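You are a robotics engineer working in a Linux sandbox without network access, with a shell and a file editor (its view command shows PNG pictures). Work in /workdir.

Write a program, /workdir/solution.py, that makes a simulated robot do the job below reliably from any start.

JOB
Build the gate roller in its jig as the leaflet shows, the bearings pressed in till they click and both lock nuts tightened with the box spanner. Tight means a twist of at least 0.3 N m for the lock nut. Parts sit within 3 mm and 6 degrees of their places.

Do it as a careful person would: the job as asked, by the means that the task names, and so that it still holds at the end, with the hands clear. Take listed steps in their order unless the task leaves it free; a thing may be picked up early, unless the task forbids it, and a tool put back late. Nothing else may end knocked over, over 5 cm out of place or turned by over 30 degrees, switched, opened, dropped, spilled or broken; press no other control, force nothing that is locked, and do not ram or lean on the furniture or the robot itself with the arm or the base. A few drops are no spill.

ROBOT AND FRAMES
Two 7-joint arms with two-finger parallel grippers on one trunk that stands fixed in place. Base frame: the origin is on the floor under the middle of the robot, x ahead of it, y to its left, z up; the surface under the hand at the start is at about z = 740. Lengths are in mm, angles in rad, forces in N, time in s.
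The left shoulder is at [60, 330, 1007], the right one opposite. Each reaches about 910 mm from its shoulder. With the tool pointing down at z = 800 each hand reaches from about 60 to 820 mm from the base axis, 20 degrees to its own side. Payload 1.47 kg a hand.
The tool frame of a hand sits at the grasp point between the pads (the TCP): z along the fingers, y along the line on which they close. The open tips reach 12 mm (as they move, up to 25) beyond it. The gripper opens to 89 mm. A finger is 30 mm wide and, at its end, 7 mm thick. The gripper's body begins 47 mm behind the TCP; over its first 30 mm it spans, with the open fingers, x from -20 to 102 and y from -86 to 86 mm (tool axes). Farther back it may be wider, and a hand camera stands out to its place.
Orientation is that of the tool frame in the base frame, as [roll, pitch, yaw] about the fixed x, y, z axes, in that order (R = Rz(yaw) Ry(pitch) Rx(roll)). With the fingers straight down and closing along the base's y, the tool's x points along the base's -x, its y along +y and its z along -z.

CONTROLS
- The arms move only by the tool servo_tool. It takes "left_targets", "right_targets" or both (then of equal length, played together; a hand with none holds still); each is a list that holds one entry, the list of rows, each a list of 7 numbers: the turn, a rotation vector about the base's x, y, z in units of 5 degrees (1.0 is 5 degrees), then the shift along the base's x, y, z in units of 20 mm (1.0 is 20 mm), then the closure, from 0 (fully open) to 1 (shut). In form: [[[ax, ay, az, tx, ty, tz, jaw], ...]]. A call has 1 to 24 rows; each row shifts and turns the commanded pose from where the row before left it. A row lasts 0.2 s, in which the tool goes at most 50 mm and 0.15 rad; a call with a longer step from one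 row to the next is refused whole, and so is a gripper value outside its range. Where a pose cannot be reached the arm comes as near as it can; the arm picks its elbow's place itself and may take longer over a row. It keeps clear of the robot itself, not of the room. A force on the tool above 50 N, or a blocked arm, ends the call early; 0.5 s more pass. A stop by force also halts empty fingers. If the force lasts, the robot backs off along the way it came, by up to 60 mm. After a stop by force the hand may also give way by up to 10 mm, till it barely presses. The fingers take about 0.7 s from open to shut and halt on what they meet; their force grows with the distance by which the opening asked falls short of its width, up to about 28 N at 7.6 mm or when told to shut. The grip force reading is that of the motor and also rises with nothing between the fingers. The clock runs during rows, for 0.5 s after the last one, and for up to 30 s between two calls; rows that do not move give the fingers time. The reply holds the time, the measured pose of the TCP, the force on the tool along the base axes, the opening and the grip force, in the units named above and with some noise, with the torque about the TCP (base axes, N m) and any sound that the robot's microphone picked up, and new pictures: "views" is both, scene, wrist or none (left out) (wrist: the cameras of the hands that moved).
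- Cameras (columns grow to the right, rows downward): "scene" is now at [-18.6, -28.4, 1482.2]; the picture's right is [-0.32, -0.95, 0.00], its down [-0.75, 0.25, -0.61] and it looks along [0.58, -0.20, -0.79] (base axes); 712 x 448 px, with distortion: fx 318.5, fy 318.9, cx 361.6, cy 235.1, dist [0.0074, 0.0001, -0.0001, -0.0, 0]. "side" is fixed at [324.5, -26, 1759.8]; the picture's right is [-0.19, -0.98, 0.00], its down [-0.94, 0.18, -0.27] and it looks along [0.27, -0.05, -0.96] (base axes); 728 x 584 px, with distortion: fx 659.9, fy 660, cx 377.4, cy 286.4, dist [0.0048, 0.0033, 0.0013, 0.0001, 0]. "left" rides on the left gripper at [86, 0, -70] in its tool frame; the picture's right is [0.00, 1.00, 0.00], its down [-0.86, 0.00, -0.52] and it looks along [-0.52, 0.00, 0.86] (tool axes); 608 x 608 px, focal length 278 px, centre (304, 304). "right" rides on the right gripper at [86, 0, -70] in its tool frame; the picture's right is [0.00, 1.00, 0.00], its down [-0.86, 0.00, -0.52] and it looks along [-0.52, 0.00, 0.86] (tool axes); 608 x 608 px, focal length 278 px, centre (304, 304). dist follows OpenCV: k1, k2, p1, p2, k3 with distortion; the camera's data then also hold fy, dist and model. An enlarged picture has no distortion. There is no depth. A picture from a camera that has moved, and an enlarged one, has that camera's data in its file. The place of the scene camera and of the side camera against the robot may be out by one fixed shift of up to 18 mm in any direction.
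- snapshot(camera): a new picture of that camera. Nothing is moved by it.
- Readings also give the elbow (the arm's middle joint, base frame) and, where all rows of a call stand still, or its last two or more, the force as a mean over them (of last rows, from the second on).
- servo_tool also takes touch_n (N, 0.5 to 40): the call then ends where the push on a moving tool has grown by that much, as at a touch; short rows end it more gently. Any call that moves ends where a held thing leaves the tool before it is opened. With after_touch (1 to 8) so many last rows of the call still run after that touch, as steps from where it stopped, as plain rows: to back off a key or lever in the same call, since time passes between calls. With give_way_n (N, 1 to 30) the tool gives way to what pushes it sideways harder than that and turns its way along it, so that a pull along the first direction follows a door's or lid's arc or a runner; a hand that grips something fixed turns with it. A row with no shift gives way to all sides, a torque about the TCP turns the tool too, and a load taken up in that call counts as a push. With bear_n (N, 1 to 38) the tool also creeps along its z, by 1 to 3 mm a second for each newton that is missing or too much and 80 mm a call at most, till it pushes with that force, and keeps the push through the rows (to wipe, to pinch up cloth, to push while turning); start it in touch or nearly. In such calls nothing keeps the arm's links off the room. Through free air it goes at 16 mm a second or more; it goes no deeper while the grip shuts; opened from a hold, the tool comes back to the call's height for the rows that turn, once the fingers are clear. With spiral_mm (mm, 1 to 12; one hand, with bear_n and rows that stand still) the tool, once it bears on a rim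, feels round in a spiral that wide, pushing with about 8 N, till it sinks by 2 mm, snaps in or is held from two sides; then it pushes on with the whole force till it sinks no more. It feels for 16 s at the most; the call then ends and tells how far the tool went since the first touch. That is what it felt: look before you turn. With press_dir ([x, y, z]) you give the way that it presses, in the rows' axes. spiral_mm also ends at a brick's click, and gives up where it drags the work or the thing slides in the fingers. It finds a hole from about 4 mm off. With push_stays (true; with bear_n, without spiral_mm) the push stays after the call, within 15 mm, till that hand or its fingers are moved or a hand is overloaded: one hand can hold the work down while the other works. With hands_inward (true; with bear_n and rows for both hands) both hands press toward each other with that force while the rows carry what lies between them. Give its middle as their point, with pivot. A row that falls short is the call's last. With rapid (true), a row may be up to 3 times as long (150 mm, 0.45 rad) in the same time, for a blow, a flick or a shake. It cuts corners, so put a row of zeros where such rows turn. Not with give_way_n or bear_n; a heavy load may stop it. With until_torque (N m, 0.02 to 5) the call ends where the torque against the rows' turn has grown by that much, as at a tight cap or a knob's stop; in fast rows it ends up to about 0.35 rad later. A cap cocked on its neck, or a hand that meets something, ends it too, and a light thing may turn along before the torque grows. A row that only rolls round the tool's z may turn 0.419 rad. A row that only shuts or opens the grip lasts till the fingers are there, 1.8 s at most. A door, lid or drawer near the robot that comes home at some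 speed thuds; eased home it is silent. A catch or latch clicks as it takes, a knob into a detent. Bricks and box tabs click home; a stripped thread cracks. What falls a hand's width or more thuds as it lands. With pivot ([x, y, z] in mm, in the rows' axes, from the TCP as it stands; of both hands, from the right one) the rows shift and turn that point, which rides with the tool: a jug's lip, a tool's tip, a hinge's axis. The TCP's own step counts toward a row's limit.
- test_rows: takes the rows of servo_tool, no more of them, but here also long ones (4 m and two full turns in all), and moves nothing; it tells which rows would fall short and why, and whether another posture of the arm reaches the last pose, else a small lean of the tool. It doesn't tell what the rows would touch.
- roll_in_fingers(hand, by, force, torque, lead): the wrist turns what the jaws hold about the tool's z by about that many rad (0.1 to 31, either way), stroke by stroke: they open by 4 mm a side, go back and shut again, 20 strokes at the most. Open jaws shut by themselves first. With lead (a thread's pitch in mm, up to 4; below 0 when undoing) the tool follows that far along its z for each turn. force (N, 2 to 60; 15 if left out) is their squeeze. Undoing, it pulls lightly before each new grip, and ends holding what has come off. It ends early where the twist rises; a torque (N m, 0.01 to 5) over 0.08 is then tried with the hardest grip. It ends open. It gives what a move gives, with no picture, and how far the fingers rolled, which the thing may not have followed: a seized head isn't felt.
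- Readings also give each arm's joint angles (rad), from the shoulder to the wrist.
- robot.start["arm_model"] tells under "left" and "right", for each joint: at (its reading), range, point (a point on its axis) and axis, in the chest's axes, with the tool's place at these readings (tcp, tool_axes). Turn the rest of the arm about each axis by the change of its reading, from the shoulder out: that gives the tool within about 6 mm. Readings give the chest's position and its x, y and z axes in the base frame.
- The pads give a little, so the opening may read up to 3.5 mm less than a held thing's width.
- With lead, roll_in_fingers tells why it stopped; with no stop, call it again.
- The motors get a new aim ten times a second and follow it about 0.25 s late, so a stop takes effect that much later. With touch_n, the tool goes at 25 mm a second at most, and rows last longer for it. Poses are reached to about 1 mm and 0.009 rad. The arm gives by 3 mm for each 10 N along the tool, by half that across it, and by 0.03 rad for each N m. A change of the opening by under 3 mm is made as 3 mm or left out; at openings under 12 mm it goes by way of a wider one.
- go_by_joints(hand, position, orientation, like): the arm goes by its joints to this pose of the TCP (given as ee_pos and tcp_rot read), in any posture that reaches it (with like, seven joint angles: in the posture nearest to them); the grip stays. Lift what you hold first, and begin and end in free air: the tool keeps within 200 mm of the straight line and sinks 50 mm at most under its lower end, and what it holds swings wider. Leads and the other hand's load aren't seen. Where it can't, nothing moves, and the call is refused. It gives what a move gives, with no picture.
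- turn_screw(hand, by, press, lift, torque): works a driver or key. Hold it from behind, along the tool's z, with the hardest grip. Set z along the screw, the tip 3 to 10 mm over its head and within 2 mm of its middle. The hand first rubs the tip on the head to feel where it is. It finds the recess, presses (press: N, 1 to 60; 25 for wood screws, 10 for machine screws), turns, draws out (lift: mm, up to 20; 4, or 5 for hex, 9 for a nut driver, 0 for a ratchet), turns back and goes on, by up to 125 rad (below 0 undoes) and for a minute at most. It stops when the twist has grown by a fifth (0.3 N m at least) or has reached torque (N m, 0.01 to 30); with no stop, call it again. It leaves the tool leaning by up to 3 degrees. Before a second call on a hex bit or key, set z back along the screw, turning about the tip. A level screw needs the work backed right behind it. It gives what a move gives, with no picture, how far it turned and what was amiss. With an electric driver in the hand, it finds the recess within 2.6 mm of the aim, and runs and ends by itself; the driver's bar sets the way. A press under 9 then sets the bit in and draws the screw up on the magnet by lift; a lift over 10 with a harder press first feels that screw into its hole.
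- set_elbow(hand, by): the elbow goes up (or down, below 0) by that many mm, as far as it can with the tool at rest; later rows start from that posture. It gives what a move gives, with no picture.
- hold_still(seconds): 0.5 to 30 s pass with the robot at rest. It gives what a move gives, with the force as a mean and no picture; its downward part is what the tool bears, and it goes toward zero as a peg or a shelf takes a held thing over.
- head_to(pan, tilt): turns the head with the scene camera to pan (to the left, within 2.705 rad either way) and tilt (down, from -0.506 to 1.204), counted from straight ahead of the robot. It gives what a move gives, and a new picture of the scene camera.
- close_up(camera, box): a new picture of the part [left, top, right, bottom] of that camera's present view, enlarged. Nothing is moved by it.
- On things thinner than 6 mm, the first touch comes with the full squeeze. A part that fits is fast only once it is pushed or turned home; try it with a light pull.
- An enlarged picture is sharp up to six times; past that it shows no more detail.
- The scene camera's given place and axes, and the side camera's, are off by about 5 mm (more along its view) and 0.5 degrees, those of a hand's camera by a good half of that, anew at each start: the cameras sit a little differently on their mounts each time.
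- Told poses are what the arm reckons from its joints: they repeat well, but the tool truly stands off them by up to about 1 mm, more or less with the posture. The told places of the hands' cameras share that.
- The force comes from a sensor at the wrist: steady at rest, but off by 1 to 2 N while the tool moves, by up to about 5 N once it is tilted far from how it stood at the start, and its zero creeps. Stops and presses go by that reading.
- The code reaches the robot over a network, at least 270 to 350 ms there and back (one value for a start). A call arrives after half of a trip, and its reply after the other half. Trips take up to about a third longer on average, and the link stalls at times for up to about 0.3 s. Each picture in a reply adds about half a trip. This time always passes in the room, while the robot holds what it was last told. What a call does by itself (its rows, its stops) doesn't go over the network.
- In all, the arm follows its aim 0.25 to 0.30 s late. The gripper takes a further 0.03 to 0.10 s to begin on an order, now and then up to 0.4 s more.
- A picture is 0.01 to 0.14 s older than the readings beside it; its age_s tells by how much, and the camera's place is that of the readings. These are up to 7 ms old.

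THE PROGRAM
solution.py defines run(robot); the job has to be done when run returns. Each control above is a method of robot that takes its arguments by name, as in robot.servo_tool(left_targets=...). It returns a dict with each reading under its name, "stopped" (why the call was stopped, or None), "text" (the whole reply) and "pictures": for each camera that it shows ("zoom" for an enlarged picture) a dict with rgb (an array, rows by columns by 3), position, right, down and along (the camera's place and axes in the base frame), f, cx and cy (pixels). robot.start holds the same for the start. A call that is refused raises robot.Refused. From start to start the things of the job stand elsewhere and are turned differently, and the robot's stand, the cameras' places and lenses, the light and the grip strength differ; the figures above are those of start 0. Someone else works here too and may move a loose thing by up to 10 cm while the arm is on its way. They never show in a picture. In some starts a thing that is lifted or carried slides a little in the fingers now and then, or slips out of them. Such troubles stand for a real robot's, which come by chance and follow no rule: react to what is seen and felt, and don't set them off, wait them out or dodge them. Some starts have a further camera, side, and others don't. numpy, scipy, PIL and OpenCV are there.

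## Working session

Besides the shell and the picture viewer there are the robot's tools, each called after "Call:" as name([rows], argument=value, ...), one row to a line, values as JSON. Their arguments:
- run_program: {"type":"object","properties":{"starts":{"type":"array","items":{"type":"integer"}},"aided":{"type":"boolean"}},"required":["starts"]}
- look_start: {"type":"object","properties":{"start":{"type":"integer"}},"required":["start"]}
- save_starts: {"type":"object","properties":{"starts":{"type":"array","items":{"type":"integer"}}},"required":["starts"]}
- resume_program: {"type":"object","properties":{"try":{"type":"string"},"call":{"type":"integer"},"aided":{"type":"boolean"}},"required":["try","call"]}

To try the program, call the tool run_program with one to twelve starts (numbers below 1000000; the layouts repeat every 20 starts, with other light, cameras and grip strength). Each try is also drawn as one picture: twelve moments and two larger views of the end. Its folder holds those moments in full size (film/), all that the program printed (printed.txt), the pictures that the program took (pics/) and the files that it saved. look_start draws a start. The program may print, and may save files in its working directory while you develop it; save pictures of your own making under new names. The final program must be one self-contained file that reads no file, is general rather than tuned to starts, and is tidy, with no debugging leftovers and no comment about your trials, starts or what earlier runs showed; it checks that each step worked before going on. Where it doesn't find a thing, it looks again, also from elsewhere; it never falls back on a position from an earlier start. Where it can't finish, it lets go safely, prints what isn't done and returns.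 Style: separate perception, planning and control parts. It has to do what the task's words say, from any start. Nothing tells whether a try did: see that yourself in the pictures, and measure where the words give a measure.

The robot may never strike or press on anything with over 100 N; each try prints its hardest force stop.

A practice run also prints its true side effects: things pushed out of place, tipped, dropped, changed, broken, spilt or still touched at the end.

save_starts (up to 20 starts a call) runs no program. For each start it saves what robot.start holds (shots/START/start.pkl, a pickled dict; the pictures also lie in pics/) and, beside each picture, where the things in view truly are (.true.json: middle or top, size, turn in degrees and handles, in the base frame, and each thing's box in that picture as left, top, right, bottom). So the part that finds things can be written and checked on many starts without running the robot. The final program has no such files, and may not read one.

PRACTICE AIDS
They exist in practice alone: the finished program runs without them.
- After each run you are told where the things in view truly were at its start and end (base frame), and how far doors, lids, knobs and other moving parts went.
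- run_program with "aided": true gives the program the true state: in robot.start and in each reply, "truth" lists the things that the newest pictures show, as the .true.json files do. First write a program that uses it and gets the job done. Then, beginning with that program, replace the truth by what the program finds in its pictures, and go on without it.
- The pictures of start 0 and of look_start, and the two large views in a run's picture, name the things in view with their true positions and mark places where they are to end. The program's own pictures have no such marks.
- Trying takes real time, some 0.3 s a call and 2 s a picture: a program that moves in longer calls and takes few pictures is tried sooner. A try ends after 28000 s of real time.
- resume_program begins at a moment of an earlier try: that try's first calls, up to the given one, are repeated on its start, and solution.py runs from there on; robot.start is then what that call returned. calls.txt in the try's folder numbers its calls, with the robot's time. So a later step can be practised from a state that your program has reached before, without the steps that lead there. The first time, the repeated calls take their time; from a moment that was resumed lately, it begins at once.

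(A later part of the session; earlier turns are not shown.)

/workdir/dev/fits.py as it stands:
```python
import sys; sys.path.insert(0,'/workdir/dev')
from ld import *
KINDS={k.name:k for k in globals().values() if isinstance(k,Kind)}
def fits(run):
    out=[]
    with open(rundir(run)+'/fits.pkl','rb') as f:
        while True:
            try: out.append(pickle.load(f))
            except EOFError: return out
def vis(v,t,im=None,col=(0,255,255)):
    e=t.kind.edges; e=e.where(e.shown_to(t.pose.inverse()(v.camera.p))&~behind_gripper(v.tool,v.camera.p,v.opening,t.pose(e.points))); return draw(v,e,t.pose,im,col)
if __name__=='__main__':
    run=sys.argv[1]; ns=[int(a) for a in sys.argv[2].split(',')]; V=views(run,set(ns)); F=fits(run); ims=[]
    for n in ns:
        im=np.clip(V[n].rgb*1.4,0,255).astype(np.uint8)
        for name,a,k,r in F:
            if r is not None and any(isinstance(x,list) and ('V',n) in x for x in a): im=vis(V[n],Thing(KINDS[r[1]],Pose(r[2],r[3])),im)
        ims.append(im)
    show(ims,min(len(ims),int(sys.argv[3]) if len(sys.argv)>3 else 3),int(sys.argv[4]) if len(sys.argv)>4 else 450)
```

```bash
cd /workdir
sed -n '/STATE 4/,$p' runs/017_start207/log.txt | head -48 | cut -c1-250; echo; sed -n '/STATE 5/,$p' runs/017_start213/log.txt | head -40 | cut -c1-330
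```

```text
[c162 v44] STATE 4
[c164 v45] inspect <ball bearing [ 562.4 -478.4  749. ] y0.0 t0.0 s1.00> <ball bearing [ 562.11 -478.32  748.73] y0.0 t0.0 s0.91>
[c164 v45] height None
[c164 v45] <grip right w30 <[ 0.   0.  16.8] y-15.0 t0.0> c0.00 goal <[592.55  -3.88 797.61] y45.3 t0.0>>
[c167 v46] hover 0.91 [ 0.28 -0.48 -0.  ]
[c168 v46] down [ 0.22 -0.6   0.07]
[c169 v46] shut 29.2 [ 0.7  0.4 -0.3]
[c172 v47] aim 0.93 [ 0.35 -0.04 -0.  ]
[c174 v48] in hand 0.92 [-0.36  0.08 16.93] [-0.01  0.47 -0.04] [ 0.  0. -0.] 29.2
[c176 v48] slide [ 0.14 -0.55 -1.04] 26.0 [1.  0.5 0.5]
[c180 v49] inspect <ball bearing [593.06  -4.44 796.57] y45.4 t0.1 s1.00> <ball bearing [593.11  -3.46 795.49] y0.0 t0.0 s0.85>
[c180 v49] height 6.88
[c184 v49]   > servo_tool {'touch_n': 4} stopped in row 14 (right hand): the force on the tool changed by as much as was asked  <[598.5  -0.4 824.3] y31.2 t20.3> [0.2 0.2 0.3] [0.01 0.   0.02] 13.3
[c184 v49] press touch [0.65 0.16 7.16] 13.3
[c202 v49]   > servo_tool {} stopped in row 2 (right hand): the force on the tool passed its limit at 94 N (the readings are from after the stop) {'heard': 'snap', 'stops so far': '1, the hardest at 94 N'} <[595.7  -2.8 817.6] y31.4 t22.4> [-1.5 -0.5
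[c202 v49] SETBACK the press on the bearing was stopped
[c203 v49]   > servo_tool {'touch_n': 14} None {'stops so far': '1, the hardest at 94 N'} <[595.8  -3.6 846.7] y31.4 t22.5> [ 0.   0.1 -0.6] [ 0.04 -0.06  0.02] 13.3
[c204 v49]   > servo_tool {} None {'stops so far': '1, the hardest at 94 N'} <[527.6 -42.8 890.7] y31.5 t0.3> [ 0.2  0.4 -0.6] [-0.05  0.02  0.01] 13.3
[c205 v50] inspect <ball bearing [593.11  -3.46 795.49] y0.0 t0.0 s0.85> <ball bearing [594.79  -3.48 788.67] y-0.0 t0.5 s0.86>
[c205 v50] height 0.06
[c206 v50]   > servo_tool {} None {'stops so far': '1, the hardest at 94 N'} <[527.6 -42.8 890.7] y31.5 t0.3> [ 0.3  0.3 -0.5] [-0.04  0.03  0.01] 13.3
[c207 v50]   > servo_tool {} None {'stops so far': '1, the hardest at 94 N'} <[599.8  -0.1 850.4] y31.6 t20.1> [ 0.6  0.1 -0.4] [0.03 0.04 0.04] 13.3
[c208 v50]   > servo_tool {} None {'stops so far': '1, the hardest at 94 N'} <[599.7  -0.9 850.9] y31.0 t20.1> [ 0.5  0.3 -0.4] [0.   0.03 0.03] 13.3
[c209 v50]   > servo_tool {} None {'stops so far': '1, the hardest at 94 N'} <[599.6  -0.2 851.5] y31.6 t20.1> [ 0.3  0.  -0.3] [0.05 0.01 0.04] 13.3
[c210 v50]   > servo_tool {} None {'stops so far': '1, the hardest at 94 N'} <[599.6  -0.6 850.8] y31.6 t20.1> [ 0.3  0.2 -0.4] [ 0.02 -0.01  0.03] 13.3
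[c211 v50]   > servo_tool {'touch_n': 4} stopped in row 21 (right hand): the force on the tool changed by as much as was asked {'stops so far': '1, the hardest at 94 N'} <[599.6  -0.9 817.5] y31.5 t20.1> [0.  0.2 0.1] [ 0.   -0.01  0.02] 13.3
[c211 v50] press touch [ 0.07 -0.31  0.36] 13.3
[c212 v50]   > servo_tool {} None {'stops so far': '1, the hardest at 94 N'} <[599.7  -0.8 817.4] y31.6 t20.1> [-1.5 -0.7  4. ] [-0.03  0.05  0.02] 13.3
[c213 v50]   > servo_tool {} None {'stops so far': '1, the hardest at 94 N'} <[599.8  -0.9 817.4] y31.5 t20.1> [-1.3 -0.9  7.2] [-0.06  0.06  0.03] 13.3
[c214 v50]   > servo_tool {} None {'stops so far': '1, the hardest at 94 N'} <[599.8  -0.9 817.4] y31.5 t20.1> [-3.7 -2.3 11.6] [-0.1   0.14  0.03] 13.3
[c215 v50]   > servo_tool {} None {'stops so far': '1, the hardest at 94 N'} <[599.7  -0.8 817.3] y31.5 t20.3> [-4.  -3.1 15.3] [-0.12  0.18  0.04] 13.3
[c216 v50]   > servo_tool {} None {'stops so far': '1, the hardest at 94 N'} <[599.6  -0.9 817.3] y31.5 t20.5> [-3.6 -2.7 18.8] [-0.12  0.18  0.04] 13.3
[c217 v50]   > servo_tool {} None {'stops so far': '1, the hardest at 94 N'} <[599.5  -1.  817.3] y31.5 t20.8> [-3.5 -2.5 21.7] [-0.11  0.16  0.03] 13.3
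[c218 v50]   > servo_tool {} None {'stops so far': '1, the hardest at 94 N'} <[599.4  -1.1 817.3] y31.5 t20.9> [-4.6 -2.6 25.6] [-0.14  0.26  0.03] 13.3
[c219 v50]   > servo_tool {} None {'stops so far': '1, the hardest at 94 N'} <[599.4  -1.1 817.3] y31.5 t21.1> [-3.9 -2.6 26.5] [-0.12  0.22  0.04] 13.3
[c220 v50]   > servo_tool {} None {'stops so far': '1, the hardest at 94 N'} <[599.3  -1.2 817.3] y31.6 t21.3> [-2.6 -1.5 28. ] [-0.1   0.21  0.04] 13.3
[c221 v50]   > servo_tool {} None {'stops so far': '1, the hardest at 94 N'} <[599.2  -1.2 817.3] y31.6 t21.5> [-1.5 -1.6 28.7] [-0.08  0.19  0.05] 13.3
[c222 v50]   > servo_tool {} None {'stops so far': '1, the hardest at 94 N'} <[599.1  -1.3 817.3] y31.6 t21.6> [-2.3 -1.1 30.8] [-0.1   0.2   0.03] 13.3
[c223 v50]   > servo_tool {} None {'stops so far': '1, the hardest at 94 N'} <[599.1  -1.3 817.3] y31.6 t21.8> [-1.5 -1.2 32. ] [-0.11  0.19  0.04] 13.6
[c224 v50]   > servo_tool {} None {'stops so far': '1, the hardest at 94 N'} <[599.1  -1.3 817.3] y31.6 t21.8> [-3.  -2.2 34.7] [-0.13  0.22  0.04] 13.6
[c225 v50]   > servo_tool {} None {'stops so far': '1, the hardest at 94 N'} <[598.9  -1.1 817.3] y31.6 t22.1> [-1.3 -1.1 34.9] [-0.07  0.18  0.04] 13.6
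[c226 v50]   > servo_tool {} None {'stops so far': '1, the hardest at 94 N'} <[598.9  -1.1 817.3] y31.6 t22.1> [-2.7 -1.8 37.8] [-0.12  0.21  0.04] 13.6
[c227 v50]   > servo_tool {} None {'stops so far': '1, the hardest at 94 N'} <[598.8  -1.1 817.3] y31.6 t22.3> [-0.8 -0.4 38.4] [-0.1   0.17  0.03] 13.6
[c228 v50]   > servo_tool {} None {'stops so far': '1, the hardest at 94 N'} <[598.7  -1.1 817.2] y31.6 t22.4> [-2.  -1.2 41. ] [-0.12  0.21  0.03] 13.6
[c229 v50]   > servo_tool {} stopped in row 2 (right hand): the arm was blocked (hand on something outside) {'stops so far': '2, the hardest at 94 N'} <[598.9  -1.2 817.6] y31.7 t22.2> [-2.5 -1.   3.8] [-0.02  0.07  0.03] 13.3
[c229 v50] SETBACK the press on the bearing was stopped
[c230 v50]   > servo_tool {'touch_n': 14} None {'stops so far': '2, the hardest at 94 N'} <[599.3  -1.7 846.7] y31.7 t22.4> [ 0.4  0.2 -0.3] [0.01 0.02 0.03] 13.3
[c231 v50]   > servo_tool {} None {'stops so far': '2, the hardest at 94 N'} <[530.2 -42.8 883.7] y31.5 t0.1> [ 0.3  0.2 -0.5] [-0.02  0.04  0.01] 13.3
```

```bash
cd /workdir && grep -B12 -A14 -m1 SETBACK runs/017_start213/log.txt | cut -c1-360; echo; grep -h "in hand" runs/017*/log.txt | python3 -c "
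import sys,re,numpy as np
for l in sys.stdin:
    a=[np.array(x.split(),float) for x in re.findall(r'\[([-\d. ]+)\]',l)]
    if np.linalg.norm(a[1])>1.8 or np.linalg.norm(a[2])>.05 or float(l.split()[4])<.55: print(l.strip())
"
```

```text
[c171 v46] down [0.19 0.43 0.38]
[c172 v46] shut 28.9 [0.  0.1 0.2]
[c175 v47] aim 0.94 [-0.53 -0.03  0.  ]
[c177 v48] in hand 0.92 [-0.36  0.09 17.15] [-0.07 -0.27 -0.03] [0. 0. 0.] 28.9
[c179 v48] slide [ 0.    0.59 -0.77] 26.0 [0.  0.3 1.5]
[c183 v49] inspect <ball bearing [644.65  -5.1  797.15] y14.8 t0.4 s1.00> <ball bearing [645.    -5.92 795.  ] y0.0 t5.9 s0.87>
[c183 v49] height None
[c183 v49] <grip right w30 <[-1.47  0.   20.26] y0.0 t3.4> c2.17 goal <[644.53  -5.7  797.93] y29.8 t0.0>>
[c186 v50] hover 0.81 [-0.02  0.12  0.  ]
[c187 v50] down [ 1.44 -0.47  0.4 ]
[c188 v50] shut 28.9 [-0.2  0.6  0.3]
[c191 v50]   > servo_tool {} stopped in row 1 (right hand): the arm was blocked {'stops so far': 1} <[581.6 -24.7 869.1] y30.5 t5.0> [ 0.6 -0.6 -0.8] [ 0.07  0.05 -0.02] 29.2
[c191 v50] SETBACK the right arm was stopped: stopped in row 1 (right hand): the arm was blocked; the commanded pose is now the measured one
[c192 v50]   > servo_tool {'touch_n': 14} None {'stops so far': 1} <[580.9 -22.6 899.4] y30.7 t5.0> [ 0.   0.  -0.3] [ 0.    0.01 -0.01] 29.2
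[c193 v50]   > servo_tool {} None {'stops so far': 1} <[532.1 -47.7 807.1] y29.9 t5.2> [ 2.4 -0.2 22.6] [-0.16 -0.18  0.09] 28.9
[c194 v50]   > servo_tool {} None {'stops so far': 1} <[532.4 -47.2 806.9] y29.5 t4.6> [ 2.2 -2.4 45.9] [-0.3  -0.18  0.1 ] 28.9
[c195 v50]   > servo_tool {} stopped in row 1 (right hand): the force on the tool passed its limit at 67 N (the readings are from after the stop) {'stops so far': '2, the hardest at 67 N'} <[532.4 -45.7 806. ] y29.5 t4.6> [ 0.3  2.2 -1.1] [ 0.05 -0.04  0.01] 28.9
[c195 v50] SETBACK the right arm was stopped: stopped in row 1 (right hand): the force on the tool passed its limit at 67 N (the readings are from after the stop); the commanded pose is now the measured one
[c196 v50]   > servo_tool {'touch_n': 14} None {'stops so far': '2, the hardest at 67 N'} <[532.9 -46.9 836.3] y29.5 t4.6> [-0.3  0.2 -0.5] [-0.02 -0.03 -0.01] 28.9
[c197 v50]   > servo_tool {} None {'stops so far': '2, the hardest at 67 N'} <[527.9 -48.6 798.4] y29.6 t3.9> [-0.9 -0.7 12.8] [0.15 0.07 0.06] 28.9
[c198 v50]   > servo_tool {} None {'stops so far': '2, the hardest at 67 N'} <[528.  -48.5 798.3] y29.6 t3.9> [-3.6 -2.3 25.8] [0.12 0.05 0.02] 28.9
[c199 v50]   > servo_tool {} None {'stops so far': '2, the hardest at 67 N'} <[527.9 -48.5 798.2] y29.7 t4.0> [-3.7 -1.7 36.3] [ 0.22 -0.01  0.  ] 28.9
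[c199 v50] SETBACK the right arm does not reach [525. -50. 790.]
[c200 v50]   > servo_tool {'touch_n': 14} None {'stops so far': '2, the hardest at 67 N'} <[519.  -53.5 802.6] y29.7 t1.9> [ 1.2  2.3 -1.2] [ 0.03 -0.01 -0.01] 28.9
[c201 v50]   > servo_tool {} None {'stops so far': '2, the hardest at 67 N'} <[525.6 -49.5 798.8] y29.6 t4.0> [-7.3 -1.6 15.8] [-0.29 -0.18 -0.06] 28.9
[c202 v50]   > servo_tool {} None {'stops so far': '2, the hardest at 67 N'} <[525.9 -49.2 798.7] y29.4 t3.7> [-13.5  -4.9  30.4] [-0.51 -0.26 -0.13] 28.9
[c203 v50]   > servo_tool {} None {'stops so far': '2, the hardest at 67 N'} <[527.9 -47.6 798.5] y29.6 t4.0> [-14.5  -4.4  41.3] [-0.75 -0.43 -0.23] 28.9

[c55 v22] in hand 0.65 [ 2.89  0.1  36.37] [-0.08 -0.27  5.74] [ 0.01 -0.06  0.  ] 8.1
[c500 v112] in hand 0.72 [ 0.03 -0.14  9.49] [ 0.03 -0.01  1.7 ] [-0.08  0.    0.  ] 17.6
```

View /workdir/runs/017_start213/film.png

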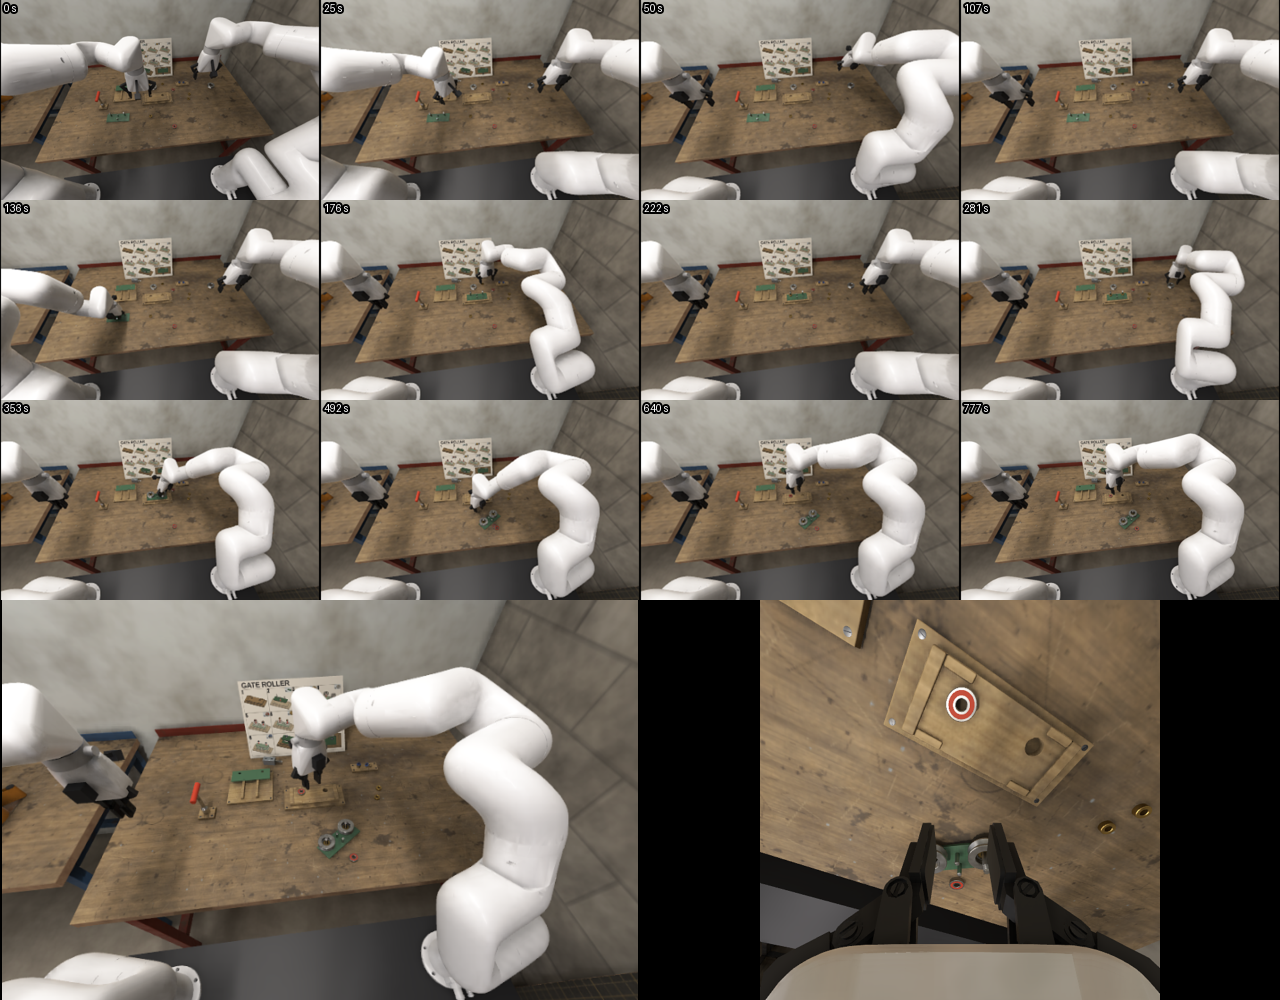

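```bash
cd /workdir && grep -B8 -A6 -m1 SETBACK runs/017_start201/log.txt | cut -c1-200; grep -B7 -A4 -m1 SETBACK runs/017_start200/log.txt | cut -c1-200;  grep -B4 -m1 "no way" runs/017_start203/log.txt | cut -c1-200; head -24 runs/017_start204/log.txt | cut -c1-200; grep -B8 -A8 -m1 SETBACK runs/017_start202/log.txt | cut -c1-200
```

```text
[c332 v78] inspect <lock nut [ 720.  -149.6  764. ] y0.0 t0.0 s0.83> <lock nut [ 720.04 -150.5   769.58] y-0.1 t0.3 s0.86>
[c332 v78] height None
[c332 v78] None
[c332 v78] handy <grip right w17 <[ 0.   0.  16.2] y0.0 t0.0> c0.01 goal <[475.  100.  749.7] y45.0 t0.0>>
[c335 v79] hover 0.9 [0.1  0.38 0.  ]
[c336 v79] down [-0.7  -0.41  0.41]
[c337 v79] shut 16.8 [ 0.1 -0.2  0.3]
[c339 v79]   > servo_tool {} stopped in row 4 (right hand): the held thing left the tool  <[663.3 -93.1 848.2] y10.6 t0.2> [ 0.5 -0.1 -0.4] [ 0.01  0.07 -0.02] 0.0
[c339 v79] SETBACK the right arm was stopped: stopped in row 4 (right hand): the held thing left the tool; the commanded pose is now the measured one
[c344 v81] inspect <lock nut [663.77 -92.46 749.7 ] y10.3 t0.4 s1.00> None
[c348 v83] round []
[c352 v85] inspect <lock nut [ 732.  -117.6  764. ] y0.0 t0.0 s0.78> <lock nut [ 732.01 -117.03  761.27] y55.3 t0.3 s0.90>
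[c352 v85] height None
[c352 v85] None
[c352 v85] handy <grip right w17 <[ 5.74 -9.95 16.93] y-60.0 t3.4> c2.02 goal <[475.  100.  749.7] y105.0 t0.0>>
[c67 v25] inspect <brass spacer [ 592.8 -400.   749. ] y0.0 t0.0 s0.93> <brass spacer [ 591.95 -399.6   749.05] y0.0 t0.0 s0.93>
[c67 v25] height None
[c67 v25] <grip right w22 <[ 0.   0.  17.2] y0.0 t0.0> c0.00 goal <[644.71  45.74 780.17] y30.1 t0.0>>
[c70 v26] hover 0.87 [ 0.18 -0.09 -0.  ]
[c71 v26] down [-0.13 -0.01 -0.45]
[c72 v26] shut 20.9 [ 0.1 -0.3  0.1]
[c74 v26]   > servo_tool {} stopped in row 12 (right hand): the held thing left the tool  <[584.  -25.9 848. ] y27.3 t0.5> [ 0.3 -0.7  0. ] [0.09 0.03 0.  ] 0.0
[c74 v26] SETBACK the right arm was stopped: stopped in row 12 (right hand): the held thing left the tool; the commanded pose is now the measured one
[c77 v27] inspect <brass spacer [584.05 -25.8  749.  ] y27.4 t0.2 s1.00> None
[c81 v29] round [<grooved wheel [538.13  -4.52 758.  ] y0.0 t0.0 s0.99>]
[c83 v30] inspect <brass spacer [826.4 -99.2 749. ] y0.0 t0.0 s0.91> <brass spacer [826.69 -99.21 748.88] y0.0 t0.0 s0.94>
[c83 v30] height None
[c425 v96] inspect <lock nut [ 772.8 -231.2  764. ] y0.0 t0.0 s0.78> <lock nut [ 773.68 -231.31  764.22] y58.7 t26.6 s0.94>
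[c425 v96] height None
[c425 v96] None
[c425 v96] handy None
[c425 v96] SETBACK there is no way to take the lock nut
[c16 v6] left [-3.29 -2.73  1.73] 0.27
[c31 v13] right [-4.12  4.13  2.77] 0.26
[c31 v13] <leaflet [811.   3. 741.] y-93.6 t0.0 s0.71>
[c31 v13] <jig [580.16  -0.46 751.88] y-90.0 t0.0 s0.46>
[c31 v13] <plate rack [663.75 239.15 751.71] y-90.0 t0.0 s0.48>
[c31 v13] <nut stand [ 720.21 -225.63  751.64] y90.0 t0.0 s0.64>
[c31 v13] <spanner stand [549.1  388.8  751.73] y-179.9 t0.0 s0.33>
[c31 v13] <box spanner [550.66 390.02 856.  ] y0.0 t0.0 s1.00>
[c31 v13] <axle plate [712. 240. 760.] y90.8 t0.0 s0.98>
[c31 v13] <axle plate [736. -21. 760.] y58.8 t0.0 s0.91>
[c31 v13] <ball bearing [ 763.2 -134.4  749. ] y0.0 t0.0 s0.96>
[c31 v13] <ball bearing [ 619.2 -301.6  749. ] y0.0 t0.0 s0.90>
[c31 v13] <grooved wheel [440.64 -56.   758.  ] y0.0 t0.0 s0.93>
[c31 v13] <grooved wheel [700.48  10.08 758.  ] y0.0 t0.0 s0.81>
[c31 v13] <stem block [454.6  84.6 767. ] y130.9 t0.0 s0.91>
[c31 v13] <lock nut [ 717.6 -218.4  764. ] y0.0 t0.0 s0.87>
[c31 v13] <lock nut [ 720.8 -251.2  764. ] y0.0 t0.0 s0.78>
[c31 v13] <brass spacer [ 733.6 -332.8  749. ] y0.0 t0.0 s0.93>
[c31 v13] <brass spacer [ 525.6 -274.4  749. ] y0.0 t0.0 s0.84>
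[c31 v13] <brass spacer [ 664.8 -151.2  749. ] y0.0 t0.0 s0.76>
[c31 v13] <brass spacer [ 424. -140.  749.] y0.0 t0.0 s0.59>
[c35 v15] <jig [580.26  -0.57 751.99] y-90.0 t0.0 s0.70>
[c40 v17] inspect <axle plate [712. 240. 760.] y90.8 t0.0 s0.98> <cover plate [710.02 239.15 767.99] y-90.0 t1.2 s0.62>
[c45 v19] inspect <axle plate [736. -21. 760.] y58.8 t0.0 s0.91> <axle plate [740.43 -20.1  755.47] y57.7 t22.1 s0.72>
[c428 v89] STATE 11
[c433 v91] inspect <lock nut [720.8 -49.6 764. ] y0.0 t0.0 s0.66> <lock nut [732.58 -58.68 769.96] y15.3 t30.2 s0.37>
[c433 v91] height None
[c433 v91] None
[c433 v91] handy <grip left w17 <[ 4.5  -7.79 16.2 ] y-60.0 t0.0> c1.56 goal <[475.  150.  749.7] y30.0 t0.0>>
[c437 v92] hover 0.3 [-0.51  1.7  -0.64]
[c442 v92] down [-0.24  0.39 -0.46]
[c443 v92] shut 3.2 [ 2.2 -1.   2.7]
[c444 v92] SETBACK the fingers missed the lock nut
[c450 v94] inspect <lock nut [732.07 -56.98 769.32] y15.3 t30.2 s0.37> <lock nut [733.7  -39.64 761.85] y14.1 t0.3 s0.89>
[c450 v94] height None
[c450 v94] None
[c450 v94] handy <grip right w17 <[ 7.94  0.   18.34] y0.0 t6.9> c2.39 goal <[475.  150.  749.7] y45.0 t0.0>>
[c453 v95] hover 0.89 [0.05 0.31 0.  ]
[c455 v95] down [ 0.95 -0.12  0.2 ]
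[c456 v95] shut 16.8 [-0.3 -1.2 -0.3]
[c459 v96] in hand 0.87 [-11.69  -0.08  16.71] [-0.6   0.3  -0.79] [-0. -0.  0.] 16.8
```

```bash
cd /workdir && python3 dev/fits.py runs/017_start202 90,91,92,93 4 330 && cp v/m.png v/a.png && python3 dev/fits.py runs/017_start201 84,85,82,83 4 330 && cp v/m.png v/b.png && python3 dev/fits.py runs/017_start204 18,19 2 330 && cp v/m.png v/c.png && python3 dev/fits.py runs/017_start203 95,96 2 330 && python3 - <<'E'
import cv2,numpy as np
a,b,c,d=[cv2.imread(f'/workdir/v/{n}.png') for n in 'abcm']
cv2.imwrite('/workdir/v/m.png',np.vstack([a,b,np.hstack([c,d])]))
E
```

```text
(no output)
```

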